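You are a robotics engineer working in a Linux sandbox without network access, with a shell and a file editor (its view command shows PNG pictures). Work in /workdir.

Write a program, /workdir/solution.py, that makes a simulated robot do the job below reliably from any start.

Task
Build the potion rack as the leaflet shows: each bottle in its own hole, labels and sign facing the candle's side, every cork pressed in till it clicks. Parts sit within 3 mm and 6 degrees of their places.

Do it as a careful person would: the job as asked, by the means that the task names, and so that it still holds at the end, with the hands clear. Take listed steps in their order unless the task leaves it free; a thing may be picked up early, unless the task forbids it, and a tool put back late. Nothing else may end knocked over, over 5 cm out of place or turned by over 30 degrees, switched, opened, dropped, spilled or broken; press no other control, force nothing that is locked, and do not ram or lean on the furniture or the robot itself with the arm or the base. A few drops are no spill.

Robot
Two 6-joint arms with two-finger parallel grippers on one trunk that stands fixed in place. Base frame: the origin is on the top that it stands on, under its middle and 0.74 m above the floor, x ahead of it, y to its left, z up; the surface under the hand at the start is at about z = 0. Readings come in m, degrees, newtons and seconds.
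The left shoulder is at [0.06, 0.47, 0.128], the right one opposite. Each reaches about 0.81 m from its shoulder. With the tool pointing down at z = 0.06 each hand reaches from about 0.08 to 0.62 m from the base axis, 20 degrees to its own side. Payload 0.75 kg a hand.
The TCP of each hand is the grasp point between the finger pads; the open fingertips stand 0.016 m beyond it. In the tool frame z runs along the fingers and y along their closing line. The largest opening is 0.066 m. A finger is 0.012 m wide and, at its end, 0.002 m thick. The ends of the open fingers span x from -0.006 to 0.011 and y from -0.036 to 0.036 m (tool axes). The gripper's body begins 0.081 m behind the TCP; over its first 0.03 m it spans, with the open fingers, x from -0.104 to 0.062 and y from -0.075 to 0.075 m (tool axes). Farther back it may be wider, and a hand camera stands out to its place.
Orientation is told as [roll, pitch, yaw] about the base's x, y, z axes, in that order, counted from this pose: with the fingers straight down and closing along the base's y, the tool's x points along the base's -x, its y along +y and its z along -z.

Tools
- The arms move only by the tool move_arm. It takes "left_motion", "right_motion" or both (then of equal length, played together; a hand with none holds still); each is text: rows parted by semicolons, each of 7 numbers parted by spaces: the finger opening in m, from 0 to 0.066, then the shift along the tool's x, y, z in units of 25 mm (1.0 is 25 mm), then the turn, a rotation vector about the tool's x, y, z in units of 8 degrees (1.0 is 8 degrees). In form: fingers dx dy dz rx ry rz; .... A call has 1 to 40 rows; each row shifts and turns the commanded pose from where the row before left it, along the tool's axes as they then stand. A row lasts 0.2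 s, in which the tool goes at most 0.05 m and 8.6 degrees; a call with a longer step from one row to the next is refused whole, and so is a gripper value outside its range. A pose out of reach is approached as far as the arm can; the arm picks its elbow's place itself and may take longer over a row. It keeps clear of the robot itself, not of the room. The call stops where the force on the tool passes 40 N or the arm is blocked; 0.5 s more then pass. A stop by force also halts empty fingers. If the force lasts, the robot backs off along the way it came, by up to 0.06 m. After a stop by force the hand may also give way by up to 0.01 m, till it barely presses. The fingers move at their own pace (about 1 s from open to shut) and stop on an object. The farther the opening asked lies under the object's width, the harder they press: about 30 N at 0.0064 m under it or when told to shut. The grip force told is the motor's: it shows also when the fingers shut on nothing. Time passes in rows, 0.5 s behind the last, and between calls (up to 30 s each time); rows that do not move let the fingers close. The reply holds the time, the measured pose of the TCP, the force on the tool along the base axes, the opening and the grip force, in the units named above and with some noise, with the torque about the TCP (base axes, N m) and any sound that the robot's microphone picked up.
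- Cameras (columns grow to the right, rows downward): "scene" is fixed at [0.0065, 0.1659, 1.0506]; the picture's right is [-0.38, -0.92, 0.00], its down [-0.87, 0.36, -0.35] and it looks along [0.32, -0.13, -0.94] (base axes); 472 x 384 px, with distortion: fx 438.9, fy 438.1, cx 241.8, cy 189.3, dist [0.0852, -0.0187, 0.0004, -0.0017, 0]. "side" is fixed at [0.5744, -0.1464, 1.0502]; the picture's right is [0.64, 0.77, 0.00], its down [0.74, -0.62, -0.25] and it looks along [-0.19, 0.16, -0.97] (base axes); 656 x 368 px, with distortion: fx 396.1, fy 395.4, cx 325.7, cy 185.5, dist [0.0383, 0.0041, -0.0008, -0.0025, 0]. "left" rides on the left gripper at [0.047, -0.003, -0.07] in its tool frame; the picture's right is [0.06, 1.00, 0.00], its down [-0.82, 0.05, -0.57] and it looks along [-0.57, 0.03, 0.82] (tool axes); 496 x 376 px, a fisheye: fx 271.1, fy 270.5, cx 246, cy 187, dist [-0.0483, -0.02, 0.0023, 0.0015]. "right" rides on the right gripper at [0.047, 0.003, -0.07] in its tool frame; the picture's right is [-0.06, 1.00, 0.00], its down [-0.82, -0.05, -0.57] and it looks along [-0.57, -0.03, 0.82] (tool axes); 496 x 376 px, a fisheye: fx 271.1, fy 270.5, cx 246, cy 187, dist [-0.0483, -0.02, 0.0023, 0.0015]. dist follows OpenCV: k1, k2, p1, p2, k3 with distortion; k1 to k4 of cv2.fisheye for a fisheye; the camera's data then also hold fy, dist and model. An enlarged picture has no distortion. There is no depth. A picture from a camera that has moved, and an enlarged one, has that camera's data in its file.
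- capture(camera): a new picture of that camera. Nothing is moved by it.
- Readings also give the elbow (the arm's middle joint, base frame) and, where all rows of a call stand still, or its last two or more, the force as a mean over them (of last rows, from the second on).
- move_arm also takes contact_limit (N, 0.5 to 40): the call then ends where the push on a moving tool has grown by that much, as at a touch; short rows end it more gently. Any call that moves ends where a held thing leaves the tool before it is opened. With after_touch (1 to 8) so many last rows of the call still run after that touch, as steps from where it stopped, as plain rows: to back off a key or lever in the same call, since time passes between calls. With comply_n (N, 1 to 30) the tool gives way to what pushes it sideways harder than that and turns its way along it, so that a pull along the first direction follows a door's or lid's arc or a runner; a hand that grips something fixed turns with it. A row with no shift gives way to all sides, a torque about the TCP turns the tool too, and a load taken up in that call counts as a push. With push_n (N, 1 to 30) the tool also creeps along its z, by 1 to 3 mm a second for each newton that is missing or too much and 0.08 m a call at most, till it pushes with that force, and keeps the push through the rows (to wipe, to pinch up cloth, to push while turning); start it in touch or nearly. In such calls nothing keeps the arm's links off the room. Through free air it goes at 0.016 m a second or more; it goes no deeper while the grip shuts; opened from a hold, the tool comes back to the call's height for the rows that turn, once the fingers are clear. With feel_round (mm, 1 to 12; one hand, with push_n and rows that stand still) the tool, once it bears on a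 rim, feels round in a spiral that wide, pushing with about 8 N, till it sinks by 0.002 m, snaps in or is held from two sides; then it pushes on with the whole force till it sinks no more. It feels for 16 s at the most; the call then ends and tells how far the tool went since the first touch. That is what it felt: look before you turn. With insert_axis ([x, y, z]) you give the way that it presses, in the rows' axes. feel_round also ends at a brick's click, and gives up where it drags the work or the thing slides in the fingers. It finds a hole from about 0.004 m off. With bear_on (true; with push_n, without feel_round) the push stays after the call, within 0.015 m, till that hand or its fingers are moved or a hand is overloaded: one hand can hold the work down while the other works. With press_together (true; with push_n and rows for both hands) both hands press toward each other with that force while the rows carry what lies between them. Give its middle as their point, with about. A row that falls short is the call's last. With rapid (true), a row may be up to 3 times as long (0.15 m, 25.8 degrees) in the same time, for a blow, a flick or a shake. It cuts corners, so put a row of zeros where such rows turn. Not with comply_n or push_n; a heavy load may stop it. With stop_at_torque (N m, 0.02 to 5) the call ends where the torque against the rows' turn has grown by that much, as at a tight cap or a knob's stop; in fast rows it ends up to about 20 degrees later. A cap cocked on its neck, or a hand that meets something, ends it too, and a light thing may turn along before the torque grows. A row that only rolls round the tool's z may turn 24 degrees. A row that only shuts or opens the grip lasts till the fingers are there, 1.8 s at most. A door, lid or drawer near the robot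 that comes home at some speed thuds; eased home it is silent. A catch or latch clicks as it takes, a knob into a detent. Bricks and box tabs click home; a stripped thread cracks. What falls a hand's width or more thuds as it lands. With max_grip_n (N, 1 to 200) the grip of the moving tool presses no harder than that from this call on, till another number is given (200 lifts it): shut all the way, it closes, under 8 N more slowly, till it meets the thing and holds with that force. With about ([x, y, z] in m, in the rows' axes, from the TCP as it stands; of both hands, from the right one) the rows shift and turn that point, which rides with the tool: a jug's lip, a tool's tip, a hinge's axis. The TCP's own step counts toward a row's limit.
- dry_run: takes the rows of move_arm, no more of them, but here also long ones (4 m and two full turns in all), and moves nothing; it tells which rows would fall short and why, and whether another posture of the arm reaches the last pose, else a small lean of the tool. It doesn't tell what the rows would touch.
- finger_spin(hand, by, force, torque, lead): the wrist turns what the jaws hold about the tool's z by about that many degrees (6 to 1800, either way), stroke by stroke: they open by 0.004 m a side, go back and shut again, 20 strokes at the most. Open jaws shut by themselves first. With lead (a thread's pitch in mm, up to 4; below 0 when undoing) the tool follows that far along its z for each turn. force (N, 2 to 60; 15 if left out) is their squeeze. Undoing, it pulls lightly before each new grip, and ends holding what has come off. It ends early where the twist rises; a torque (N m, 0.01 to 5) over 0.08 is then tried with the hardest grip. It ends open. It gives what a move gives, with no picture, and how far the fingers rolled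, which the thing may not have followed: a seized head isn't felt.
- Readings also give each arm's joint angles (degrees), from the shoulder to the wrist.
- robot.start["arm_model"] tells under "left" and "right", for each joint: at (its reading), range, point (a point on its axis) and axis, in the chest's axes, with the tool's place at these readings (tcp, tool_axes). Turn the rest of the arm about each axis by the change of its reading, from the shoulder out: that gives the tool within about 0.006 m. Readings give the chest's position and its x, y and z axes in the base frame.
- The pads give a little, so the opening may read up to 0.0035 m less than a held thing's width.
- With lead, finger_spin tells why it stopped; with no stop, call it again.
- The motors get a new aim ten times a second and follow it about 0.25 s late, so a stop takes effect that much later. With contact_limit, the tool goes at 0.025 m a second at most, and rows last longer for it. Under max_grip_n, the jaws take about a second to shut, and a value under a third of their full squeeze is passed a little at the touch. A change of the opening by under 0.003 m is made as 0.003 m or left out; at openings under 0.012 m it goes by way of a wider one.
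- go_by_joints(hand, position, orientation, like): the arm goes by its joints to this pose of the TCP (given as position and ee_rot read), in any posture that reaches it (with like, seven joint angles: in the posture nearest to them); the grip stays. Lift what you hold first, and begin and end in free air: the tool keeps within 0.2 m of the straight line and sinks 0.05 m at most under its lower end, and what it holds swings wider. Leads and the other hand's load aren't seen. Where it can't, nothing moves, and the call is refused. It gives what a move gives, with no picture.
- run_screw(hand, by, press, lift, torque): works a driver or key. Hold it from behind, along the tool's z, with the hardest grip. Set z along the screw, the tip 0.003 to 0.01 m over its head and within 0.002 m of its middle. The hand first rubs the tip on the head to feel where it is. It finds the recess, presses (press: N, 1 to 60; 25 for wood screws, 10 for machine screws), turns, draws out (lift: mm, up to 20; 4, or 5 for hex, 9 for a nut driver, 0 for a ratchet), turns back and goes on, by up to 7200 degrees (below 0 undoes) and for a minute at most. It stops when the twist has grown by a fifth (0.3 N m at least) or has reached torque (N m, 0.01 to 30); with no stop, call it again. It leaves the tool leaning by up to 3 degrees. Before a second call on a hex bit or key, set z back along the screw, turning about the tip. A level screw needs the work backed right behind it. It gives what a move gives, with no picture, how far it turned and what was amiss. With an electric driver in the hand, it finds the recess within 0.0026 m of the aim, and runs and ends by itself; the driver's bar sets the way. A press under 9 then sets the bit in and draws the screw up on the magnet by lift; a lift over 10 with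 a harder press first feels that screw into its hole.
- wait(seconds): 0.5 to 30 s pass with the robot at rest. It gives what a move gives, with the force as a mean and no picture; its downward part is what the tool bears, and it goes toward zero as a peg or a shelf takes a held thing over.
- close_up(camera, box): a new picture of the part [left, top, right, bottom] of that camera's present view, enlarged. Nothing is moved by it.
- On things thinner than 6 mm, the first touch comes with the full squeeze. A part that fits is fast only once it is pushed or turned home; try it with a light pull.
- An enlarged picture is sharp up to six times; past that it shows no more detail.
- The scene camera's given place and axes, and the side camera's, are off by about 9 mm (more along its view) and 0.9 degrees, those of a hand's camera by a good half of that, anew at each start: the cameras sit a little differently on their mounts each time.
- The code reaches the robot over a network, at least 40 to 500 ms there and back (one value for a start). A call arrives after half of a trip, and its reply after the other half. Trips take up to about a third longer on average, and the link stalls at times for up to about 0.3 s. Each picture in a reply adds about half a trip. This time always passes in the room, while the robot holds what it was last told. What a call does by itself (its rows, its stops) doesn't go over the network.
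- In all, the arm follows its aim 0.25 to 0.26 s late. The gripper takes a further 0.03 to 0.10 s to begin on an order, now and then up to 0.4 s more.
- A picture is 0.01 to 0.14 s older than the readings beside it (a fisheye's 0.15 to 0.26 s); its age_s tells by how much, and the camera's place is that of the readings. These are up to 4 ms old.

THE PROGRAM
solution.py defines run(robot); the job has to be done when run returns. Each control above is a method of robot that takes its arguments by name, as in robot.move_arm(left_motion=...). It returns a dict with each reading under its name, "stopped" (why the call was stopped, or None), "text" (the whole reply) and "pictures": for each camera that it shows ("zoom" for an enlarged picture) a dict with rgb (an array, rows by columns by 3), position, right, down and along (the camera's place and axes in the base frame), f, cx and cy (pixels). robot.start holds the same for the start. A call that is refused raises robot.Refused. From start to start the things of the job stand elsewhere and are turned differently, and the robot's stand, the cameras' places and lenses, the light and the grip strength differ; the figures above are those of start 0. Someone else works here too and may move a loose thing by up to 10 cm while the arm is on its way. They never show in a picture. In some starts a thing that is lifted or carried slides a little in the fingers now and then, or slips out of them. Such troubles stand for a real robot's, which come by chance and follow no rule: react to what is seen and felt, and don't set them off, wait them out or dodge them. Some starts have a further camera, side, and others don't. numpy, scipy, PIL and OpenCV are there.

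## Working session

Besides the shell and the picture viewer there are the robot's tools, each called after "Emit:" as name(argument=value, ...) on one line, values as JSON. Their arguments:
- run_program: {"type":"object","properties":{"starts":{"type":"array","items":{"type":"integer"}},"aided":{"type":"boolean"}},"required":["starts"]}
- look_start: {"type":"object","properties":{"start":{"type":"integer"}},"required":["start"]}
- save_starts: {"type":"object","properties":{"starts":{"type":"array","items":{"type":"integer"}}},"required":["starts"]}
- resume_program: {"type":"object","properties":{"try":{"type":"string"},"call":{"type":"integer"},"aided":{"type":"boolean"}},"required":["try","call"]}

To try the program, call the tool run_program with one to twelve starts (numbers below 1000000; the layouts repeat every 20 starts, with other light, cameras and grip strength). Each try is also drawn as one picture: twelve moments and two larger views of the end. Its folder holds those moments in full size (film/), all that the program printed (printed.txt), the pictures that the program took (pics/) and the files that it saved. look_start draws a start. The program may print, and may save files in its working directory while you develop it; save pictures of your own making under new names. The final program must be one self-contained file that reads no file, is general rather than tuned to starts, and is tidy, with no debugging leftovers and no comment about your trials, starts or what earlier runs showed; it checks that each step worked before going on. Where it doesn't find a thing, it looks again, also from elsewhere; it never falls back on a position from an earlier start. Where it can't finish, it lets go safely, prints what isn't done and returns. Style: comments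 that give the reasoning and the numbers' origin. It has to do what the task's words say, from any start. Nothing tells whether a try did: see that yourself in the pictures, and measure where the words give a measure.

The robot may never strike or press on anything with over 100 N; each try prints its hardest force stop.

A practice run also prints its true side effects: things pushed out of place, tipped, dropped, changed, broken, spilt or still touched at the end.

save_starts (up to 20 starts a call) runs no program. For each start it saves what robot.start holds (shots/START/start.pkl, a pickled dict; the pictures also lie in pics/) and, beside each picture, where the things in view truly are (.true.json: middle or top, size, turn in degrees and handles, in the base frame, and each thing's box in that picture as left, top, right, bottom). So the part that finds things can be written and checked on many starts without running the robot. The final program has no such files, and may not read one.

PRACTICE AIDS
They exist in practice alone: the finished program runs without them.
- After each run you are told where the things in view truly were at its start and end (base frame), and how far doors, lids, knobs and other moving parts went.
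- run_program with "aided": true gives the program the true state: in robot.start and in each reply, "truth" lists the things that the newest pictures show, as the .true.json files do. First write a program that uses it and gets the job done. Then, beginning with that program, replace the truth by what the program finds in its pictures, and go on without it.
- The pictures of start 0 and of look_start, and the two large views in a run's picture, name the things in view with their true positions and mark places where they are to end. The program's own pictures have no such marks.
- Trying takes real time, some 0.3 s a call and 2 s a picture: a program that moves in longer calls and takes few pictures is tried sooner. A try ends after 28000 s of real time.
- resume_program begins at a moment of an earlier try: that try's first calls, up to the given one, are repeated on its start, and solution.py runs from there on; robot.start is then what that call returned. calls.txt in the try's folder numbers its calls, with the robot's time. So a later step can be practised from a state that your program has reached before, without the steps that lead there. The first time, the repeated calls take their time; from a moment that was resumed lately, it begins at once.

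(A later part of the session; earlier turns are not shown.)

View /workdir/pics/m.png

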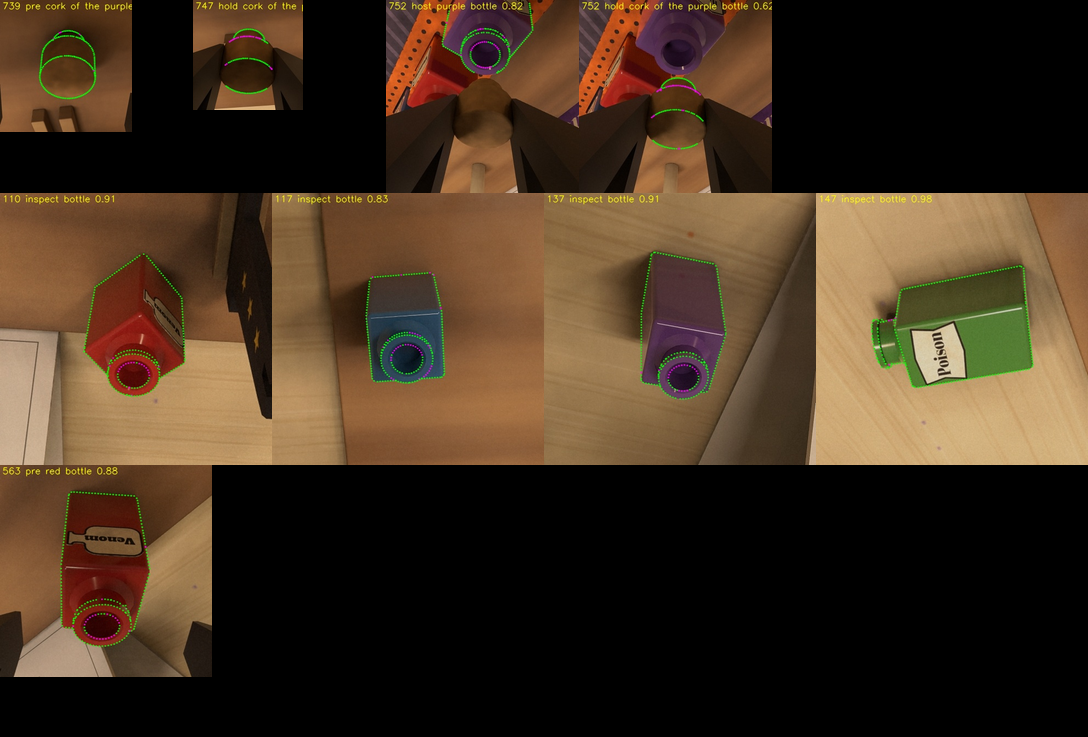

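```bash
cd /workdir; wc -l src/*.py dev/hooks.py; cat build.py; cat dev/hooks.py
```

```text
   110 src/10_math.py
   112 src/20_shapes.py
    94 src/30_parts.py
   235 src/40_vision.py
   263 src/50_arm.py
    61 src/55_calibrate.py
   126 src/60_room.py
    86 src/62_kinds.py
    94 src/70_bench.py
    91 src/71_start.py
   118 src/72_plan.py
   216 src/73_search.py
   304 src/75_hands.py
    84 src/80_job.py
   103 dev/hooks.py
  2097 total
import glob,sys
parts=[open(f).read() for f in sorted(glob.glob('/workdir/src/*.py'))]+[open('/workdir/dev/'+f).read() for f in sys.argv[1:]]
if 'hooks.py' in sys.argv: parts.append('run=guarded(run)\n')
open('/workdir/solution.py','w').write('\n'.join(parts))
import pickle, os, time
np.set_printoptions(precision=3,suppress=True,linewidth=200)
import builtins
_LOGF=open('log.txt','w')
def print(*a,**k): builtins.print(*a,**k,file=_LOGF,flush=True)
def say(*a): builtins.print(*a); print(*a)
def fmt(d): return np.r_[np.degrees(d[:3]),d[3:]*1000].round(2)
class Spy:
    def __init__(s,robot,n=0): s.r=robot; s.n=n; s.start=robot.start; s.Refused=robot.Refused; s.truth={}; s.last=robot.start; n,s.n=s.n,0; s.watch(robot.start); s.n=n
    def watch(s,r):
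        if 'left_position' in r: s.tcp=[np.array(r[k+'_position']) for k in('left','right')]
        for t in r.get('truth') or []:
            if re.search('shirt|napkin|cloth|towel',t['name']) or 'centre' not in t: continue
            c=np.array(t['centre']); old=s.truth.setdefault(t['name'],[])
            if min([np.linalg.norm(c-p) for p in s.__dict__.get('tcp',[])]+[9])<0.09 and c[2]>0.03: continue
            if not any(np.linalg.norm(c-o)<0.004 for o in old):
                old.append(c)
                if s.n>0: print('   [%d] TRUTH'%s.n,t['name'],(c*1000).round().tolist(),t['yaw'],t['tilt'])
    def __getattr__(s,name):
        def call(**k):
            r=getattr(s.r,name)(**k); s.n+=1; s.last=r
            s.watch(r)
            if r.get('stopped'): print('   [%d] STOP %s'%(s.n,r['stopped'][:150]))
            snd=[l for l in r['text'].split('\n') if not re.match(r'(clock|left|right|chest|[0-9.]+ times|taken)',l) and l.strip() and l!=r.get('stopped')]
            if snd: print('   [%d]'%s.n,str(snd)[:200])
            return r
        return call
SPY=[None]; FITS=[]
def draw(view,fits,label=''):
    im=np.clip(view.rgb,0,255).astype('u1').copy()
    for f in fits:
        k=0
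        for o in f.outlines:
            if o.view is view:
                for p,ok in zip(view.project(apply(f.T,o.local)),f.found[k:k+len(o)]):
                    cv2.circle(im,tuple((p*8).astype(int).tolist()),7,(0,255,0) if ok else (255,0,255),-1,cv2.LINE_AA,3)
            k+=len(o)
    cv2.putText(im,label,(4,16),0,.55,(255,255,0),1,cv2.LINE_AA)
    return im
def snap(fit,label,view=None):
    os.makedirs('ov',exist_ok=True); FITS.append(0)
    v=view or (fit.outlines[0].view if fit.outlines else None)
    if v is not None: cv2.imwrite('ov/%03d_%s.jpg'%(SPY[0].n,label.replace(' ','_')),draw(v,[fit] if fit else [],'%d %s %.2f'%(SPY[0].n,label,fit.support if fit else 0))[...,::-1])
def truth(name,near=None):
    tr=[t for t in (SPY[0].last.get('truth') or []) if name in t['name']]
    if near is not None: tr=sorted(tr,key=lambda t:np.linalg.norm(np.array(t['centre'])-near))[:1]
    return [(t['centre'],t['yaw'],t['tilt']) for t in tr]
def state_of(b):
    return dict(n=SPY[0].n,plinth=b.plinth,rack=b.rack,arms=[{k:(v.name if k=='held' and v is not None else tuple(v) if k=='grasp' and v is not None else v) for k,v in a.__dict__.items() if k not in('robot','calibration')} for a in b.arms],
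        parts=[{k:v for k,v in p.__dict__.items() if k not in('kind','shape','hosts','place','turns')} for p in b.parts],extra=getattr(b,'extra',None))
def checkpoint(b,name):
    pickle.dump(state_of(b),open('ck_%s.pkl'%name,'wb')); print('CHECKPOINT',name,'call',SPY[0].n)
def restore(robot,path):
    S=pickle.load(open(path,'rb')); SPY[0]=robot=Spy(robot,S['n']); b=Bench.__new__(Bench); b.lay_out(S['plinth']); b.arms=[]; b.extra=S['extra']; b.rack=S['rack']
    for p,d in zip(b.parts,S['parts']): p.__dict__.update(d)
    for d in S['arms']:
        a=Arm.__new__(Arm); a.__dict__.update(d); a.robot=robot; a.grasp=Grasp(*d['grasp']) if d.get('grasp') else None; a.held=([p for p in b.parts if p.name==d['held']]+[None])[0]; b.arms.append(a)
    return b
def part(b,name): return [p for p in b.parts if p.name==name][0]
def said(a): return ' | '.join(l for l in a.reply['text'].split('\n') if not re.match(r'(clock|left_|right_|chest)',l))[:300]
import re
_locate=locate; LOG=[]
def _name(s):
    for n,x in dict(PLINTH=PLINTH,SHELF=SHELF,END=END,SIGN=SIGN,CORK=CORK,CANDLE=CANDLE,BOARD=BOARD,BOTTLE=BOTTLE).items():
        if s is x: return n
    return s.__dict__
def locate(shape,guess,cov,views,others=(),starts=None,keep=3):
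    f=_locate(shape,guess,cov,views,others,starts,keep)
    if not isinstance(_name(shape),str) and len(shape.edges)>2000 or shape is KIT: return f
    os.makedirs('log',exist_ok=True); LOG.append(0); import sys
    pickle.dump(dict(n=SPY[0].n,by=sys._getframe(1).f_code.co_name,shape=_name(shape),guess=guess,cov=cov,views=[(v.picture,v.T,v.white,v.scale) for v in views],others=[(_name(s),T) for s,T in others],starts=starts,keep=keep,T=f.T,support=f.support),open('log/%04d_%03d.pkl'%(len(LOG),SPY[0].n),'wb'))
    return f

def profiled(f):
    def run(robot):
        import cProfile,pstats; p=cProfile.Profile()
        try: p.runcall(f,robot)
        finally: pstats.Stats(p,stream=open('prof.txt','w')).sort_stats('cumtime').print_stats(45)
    return run

def guarded(f):
    def run(robot):
        import traceback
        try: f(robot)
        except Exception as e:
            print(traceback.format_exc()); say('CRASH',repr(e)[:200],[(x.name,x.lineno) for x in traceback.extract_tb(e.__traceback__)[-4:]])
    return run

def verdict(b):
    if not SPY[0].start.get('truth'): return
    tr={}
    for cam in('scene','left','right'):
        for t in SPY[0].capture(camera=cam).get('truth') or []:
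            if 'centre' in t: tr[t['name'],tuple(t['centre'])]=t
    pl=[t for t in tr.values() if 'plinth' in t['name']]
    P=pose(rot('z',pl[0]['yaw']+90),np.r_[pl[0]['centre'][:2],0.021]) if pl else b.rack; out=[]; bad=0
    for p in b.parts:
        c=apply(P@p.place,p.shape.middle); ts=[t for t in tr.values() if p.kind.name in t['name']]
        if not ts: out.append(p.name[:3]+' unseen'); continue
        t=min(ts,key=lambda t:np.linalg.norm(t['centre']-c)); d=np.linalg.norm(t['centre']-c)*1000; yaw=0 if p.kind.round else abs((t['yaw']+90+180)%360-180)
        bad+=d>3 or t['tilt']>6 or yaw>6
        out.append('%s %.1f/%d/%d'%(p.name[:3],d,t['tilt'],yaw))
    say('VERDICT','BAD' if bad else 'ok',SPY[0].n,round(time.process_time())); print(' '.join(out))
```

```bash
cd /workdir; cat src/10_math.py src/20_shapes.py src/30_parts.py
```

```text
import collections
import copy
import functools
import itertools
import math

import cv2
import numpy as np
from scipy.spatial import ConvexHull
from scipy.spatial.transform import Rotation

MM = 0.001
EX, EY, EZ = np.eye(3)
DOWN = np.diag([-1.0, 1.0, -1.0])       # the tool's axes at roll = pitch = yaw = 0


# ------------------------------------------------------------------ poses (4 x 4 matrices)

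def rot(axes, *degrees):
    """Turns about the named axes, each as the turns before have left it."""
    R = np.eye(3)
    for axis, angle in zip(axes, degrees):
        c, s = math.cos(math.radians(angle)), math.sin(math.radians(angle))
        R = R @ (((1, 0, 0), (0, c, -s), (0, s, c)) if axis == "x" else
                 ((c, 0, s), (0, 1, 0), (-s, 0, c)) if axis == "y" else ((c, -s, 0), (s, c, 0), (0, 0, 1)))
    return R


def turn(vector):
    return cv2.Rodrigues(np.array(vector, float))[0]


def rotvec(R):
    return Rotation.from_matrix(R).as_rotvec()


def unit(v):
    return v / np.maximum(np.linalg.norm(v, axis=-1, keepdims=True), 1e-12)


def pose(R=np.eye(3), p=(0, 0, 0)):
    T = np.eye(4)
    T[:3, :3], T[:3, 3] = R, p
    return T


def shift(x=0.0, y=0.0, z=0.0):
    return pose(p=(x, y, z))


def inv(T):
    return pose(T[:3, :3].T, -T[:3, :3].T @ T[:3, 3])


def apply(T, points):
    return np.asarray(points, float) @ T[:3, :3].T + T[:3, 3]


def nudge(T, d):
    """T turned by d[:3] about its own origin and shifted by d[3:], both in the outer frame's axes."""
    return pose(turn(d[:3]) @ T[:3, :3], T[:3, 3] + d[3:])


def gap(A, B):
    """The d with nudge(B, d) == A."""
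    return np.r_[rotvec(A[:3, :3] @ B[:3, :3].T), A[:3, 3] - B[:3, 3]]


def blend(A, B, t):
    return nudge(A, gap(B, A) * t)


def skew(v):
    return np.array([[0, -v[2], v[1]], [v[2], 0, -v[0]], [-v[1], v[0], 0]])


def spread(degrees, mm):
    """A pose covariance from standard deviations: one or three for the turn, one or three for the shift."""
    return np.diag(np.r_[np.radians(degrees) * np.ones(3), np.multiply(mm, MM) * np.ones(3)] ** 2)


def about(cov, pivot, T):
    """A covariance given at the origin and in the axes of the pose pivot, as that of a thing at T fixed to it."""
    A = np.eye(6)
    A[3:, :3] = -skew(T[:3, 3] - pivot[:3, 3])
    A = A @ np.kron(np.eye(2), pivot[:3, :3])
    return A @ cov @ A.T


def tilt_of(T):
    """Degrees between a pose's z and the vertical."""
    return np.degrees(np.arccos(np.clip(T[2, 2], -1, 1)))


def raised(T, height):
    return shift(z=height) @ T


def degrees_between(A, B):
    return np.degrees(np.linalg.norm(gap(A, B)[:3]))


def distance_between(A, B):
    return np.linalg.norm(A[:3, 3] - B[:3, 3])


def line(A, B, step, degrees):
    """Poses from just after A up to B, no farther apart than that."""
    count = max(1, math.ceil(max(distance_between(A, B) / step, degrees_between(A, B) / degrees)))
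    return [blend(A, B, (i + 1) / count) for i in range(count)]

# ------------------------------------------------------------------ shapes

TONES = (None, "red", "green", "blue", "purple", "orange", "slate", "black")


class Shape:
    """A part as the cameras see it: its edges, each with the normals of its two faces, and convex solids that
    hide what lies behind them. It is built in mm and kept in m."""

    def __init__(self, tone=None):
        self.tone = tone                # the colour expected just inside the edges that are added next
        self.rows, self.solids, self.corners = [], [], []

    def edge(self, a, b, n1, n2, smooth=False):
        """Long edges are kept in pieces, so that those outside a picture can be left out."""
        stops = np.linspace(a, b, 2 + int(np.linalg.norm(np.subtract(b, a)) / 47)) * MM
        self.rows += [np.r_[p, q, n1, n2, smooth, TONES.index(self.tone)] for p, q in zip(stops, stops[1:])]

    def add(self, other, T=np.eye(4)):
        """Take in a finished shape at a pose."""
        E, R = other.edges, T[:3, :3].T
        self.rows += list(np.c_[apply(T, E[:, :3]), apply(T, E[:, 3:6]), E[:, 6:9] @ R, E[:, 9:12] @ R, E[:, 12:]])
        self.solids += [planes @ inv(T) for planes in other.solids]
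        self.corners += [apply(T, points) for points in other.corners]
        return self

    def solid(self, points):
        points = np.array(points, float) * MM
        self.solids.append(np.unique(ConvexHull(points).equations.round(6), axis=0))
        self.corners.append(points)
        return self

    def pebble(self, points):
        """A convex solid with rounded edges, so that only its silhouette shows."""
        hull = ConvexHull(points)
        for corners, neighbours, plane in zip(hull.simplices, hull.neighbors, hull.equations):
            for k, other in enumerate(hull.equations[neighbours]):
                if tuple(other.round(6)) > tuple(plane.round(6)):
                    self.edge(*hull.points[np.delete(corners, k)], plane[:3], other[:3], smooth=True)
        return self.solid(points)

    def loft(self, low, high, smooth=False, rims=(True, True)):
        """The wall between two outlines that run anticlockwise seen from the high side (clockwise for a hole)."""
        low, high = np.array(low, float), np.array(high, float)
        low2, high2 = np.roll(low, -1, 0), np.roll(high, -1, 0)
        normals = unit(np.cross(low2 - low + high2 - high, high - low + high2 - low2))
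        axis = unit(np.cross(low, low2).sum(0) + np.cross(high, high2).sum(0))
        axis *= np.sign(axis @ (high - low).mean(0))
        for i, n in enumerate(normals):
            self.edge(low[i], high[i], normals[i - 1], n, smooth)
            if rims[0]:
                self.edge(low[i], low2[i], n, -axis)
            if rims[1]:
                self.edge(high[i], high2[i], n, axis)
        return self

    def plate(self, outline, z0, z1, axes=np.eye(3), solid=True, **options):
        """An outline drawn out from z0 to z1; the rows of axes are the directions of its x, y and z."""
        low, high = (np.c_[outline, np.full(len(outline), z)] @ axes for z in (z0, z1))
        if solid:
            self.solid(np.r_[low, high])
        return self.loft(low, high, **options)

    def face(self, outline, z):
        """The outline of an upward face, whatever lies beyond it."""
        for a, b in zip(outline, np.roll(outline, -1, 0)):
            outward = unit(np.array([b[1] - a[1], a[0] - b[0], 0]))
            self.edge(np.r_[a, z], np.r_[b, z], EZ, unit(0.05 * outward - EZ))
        return self

    def lathe(self, r0, z0, r1, z1, **options):
        low, high = np.c_[circle(r0), np.full(32, z0)], np.c_[circle(r1), np.full(32, z1)]
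        return self.solid(np.r_[low[::2], high[::2]]).loft(low, high, smooth=True, **options)

    def done(self):
        self.edges = np.array(self.rows).reshape(-1, 14)
        self.points = np.concatenate(self.corners)
        self.middle = (self.points.min(0) + self.points.max(0)) / 2
        self.radius = np.linalg.norm(self.points - self.middle, axis=1).max()
        return self

    def hides(self, eye, points, margin):
        """Which of the points lie behind a solid grown by margin; eye and points are in the shape's frame."""
        hidden = np.zeros(len(points), bool)
        for planes in self.solids:
            outside = planes[:, :3] @ eye + planes[:, 3] - margin
            rate = (points - eye) @ planes[:, :3].T
            at = -outside / np.where(np.abs(rate) < 1e-12, 1e-12, rate)
            enter = np.where(rate < 0, at, 0).max(1)
            hidden |= enter < np.where(rate >= 0, at, 1).min(1).clip(max=1)
        return hidden

    def distance(self, points):
        """How far each point lies outside the shape (a little less than that off its corners)."""
        return np.min([(points @ planes[:, :3].T + planes[:, 3]).max(1) for planes in self.solids], axis=0)


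def circle(r, x=0.0, y=0.0):
    a = np.arange(32) * np.pi / 16
    return np.c_[x + r * np.cos(a), y + r * np.sin(a)]


def rect(half_x, half_y, x=0.0, y=0.0):
    return np.array([(-1, -1), (1, -1), (1, 1), (-1, 1)]) * (half_x, half_y) + (x, y)


def mirrored(half):
    """An anticlockwise outline from its right half, given from the bottom up."""
    half = np.array(half, float)
    return np.r_[half, half[::-1] * (-1, 1)]


# ------------------------------------------------------------------ the kit (mm, measured in enlarged pictures)
# Every part's frame is that of its place in the finished rack: z up, x away from the candle's side, the origin in
# the middle of the underside. The plinth's and the board's origins lie in their top faces.

def block(half_x, half_y, z0, z1, x=0.0, y=0.0):
    return np.concatenate([np.c_[rect(half_x, half_y, x, y), [z] * 4] for z in (z0, z1)])


def plinth_shape():
    s = Shape("slate").solid(block(42, 118, -13, 0))
    for outline in (rect(42, 118), rect(18.2, 3.2, 12, 97)[::-1], rect(18.2, 3.2, 12, -97)[::-1],
                    circle(8.3, -29, -62)[::-1]):
        s.face(outline, 0)
    return s.done()


def shelf_shape():
    s = Shape("orange").plate(rect(27, 108), 0, 4, solid=False)
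    holes = [(3.4, -97)] + [(15.5, y) for y in (-69, -23, 23, 69)] + [(3.4, 97)]
    for half, y in holes:
        s.plate(rect(15.5, half, 0, y)[::-1], 0, 4, solid=False)
    sides = [-108] + [y + k * half for half, y in holes for k in (-1, 1)] + [108]
    for a, b in zip(sides[::2], sides[1::2]):
        s.solid(block(16, (b - a) / 2, 0, 4, 0, (a + b) / 2))
    for x in (-21.25, 21.25):
        s.solid(block(5.75, 108, 0, 4, x))
    return s.done()


def upright_plate(tone, half, pieces, thickness, axes):
    """A flat part on edge, from the right half of its outline and the stretches of that which span convex pieces."""
    s, half = Shape(tone), np.array(half, float)
    s.plate(mirrored(half), -thickness / 2, thickness / 2, axes, solid=False)
    for piece in pieces:
        outline = mirrored(half[piece])
        s.solid(np.concatenate([np.c_[outline, [k * thickness / 2] * len(outline)] @ axes for k in (-1, 1)]))
    return s.done()


def end_shape():
    half = [(16.3, 0), (18, 1.7), (18, 9), (27, 9), (27, 27), (15.3, 27), (10.4, 117), (6.4, 123), (2.4, 118),
            (2.4, 107)]
    return upright_plate("black", half, ([0, 1, 2], [3, 4], [5, 6, 7]), 6, np.array([EX, EZ, -EY]))


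def sign_shape():
    half = [(91.7, 0), (93.5, 2.5), (93.5, 6), (100.5, 6), (100.5, 2.5), (102.3, 0), (108, 0), (108, 24), (41, 38)]
    return upright_plate("purple", half, ([0, 2], [2, 6, 7, 8]), 4, np.array([EY, EZ, EX]))


def bottle_shape():
    body = np.r_[block(14.9, 13.7, 1.2, 52.4), block(13.7, 14.9, 1.2, 52.4), block(13.7, 13.7, 0, 53.6)]
    s = Shape().pebble(body).lathe(11.3, 53.6, 8.8, 57, rims=(False, False)).lathe(8.8, 57, 8.8, 63.4, rims=(False, False))
    return s.lathe(10, 63.4, 10, 66).face(circle(6.1)[::-1], 66).done()


def cork_shape():
    return Shape().lathe(6.2, 0.4, 6.2, 8.1, rims=(True, False)).lathe(9.45, 8.1, 9.45, 18.6).done()


def candle_shape():
    s = Shape().lathe(8, 0.2, 8, 43.3)
    return s.lathe(0.8, 43.3, 3.3, 49.3, rims=(False, False)).lathe(3.3, 49.3, 0.4, 60, rims=(False, False)).done()


def board_shape():
    return Shape().solid(block(165, 330, -8, 0)).face(rect(165, 330), 0).done()


# A finger's sections as (z, x from, x to, y from, y to) in the tool frame, y counted from half the opening.
FINGER = ((-81, -22, 22, 3, 24), (-48, -29, 29, 5, 24), (-20, -15.25, 14.8, 3.6, 18), (16, -2.2, 7.8, 0, 1.7))


def finger_sections(opening):
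    return [[np.c_[rect((x1 - x0) / 2, (y1 - y0) / 2, (x0 + x1) / 2, side * ((y0 + y1) / 2 + opening / MM / 2)), [z] * 4]
             for z, x0, x1, y0, y1 in FINGER] for side in (1, -1)]


def fingers_shape(opening):
    s = Shape("black").solid(block(30, 75, -102, -81))         # the rail
    for base, root, middle, tip in finger_sections(opening):
        s.solid(np.r_[base, root, middle]).solid(np.r_[middle, tip]).loft(middle, tip, rims=(False, True))
    return s.done()


PLINTH, SHELF, END, SIGN, BOARD = plinth_shape(), shelf_shape(), end_shape(), sign_shape(), board_shape()
BOTTLE, CORK, CANDLE = bottle_shape(), cork_shape(), candle_shape()
COLOURS = ("green", "purple", "red", "blue")
BOARD_TOP, PLINTH_TOP = 8 * MM, 21 * MM
BOARD_RGB = np.array([150.0, 100.0, 60.0])
# Where the kit is laid out on its board, from the middle of the plinth's top.
BOARD_AT, SHELF_AT, SIGN_AT = shift(0.02, 0, -0.013), shift(-0.098, 0, -0.005), shift(0.135, 0, -0.013)
END_AT = {side: shift(0.125, 0.29 * side, -0.013) for side in (1, -1)}
```

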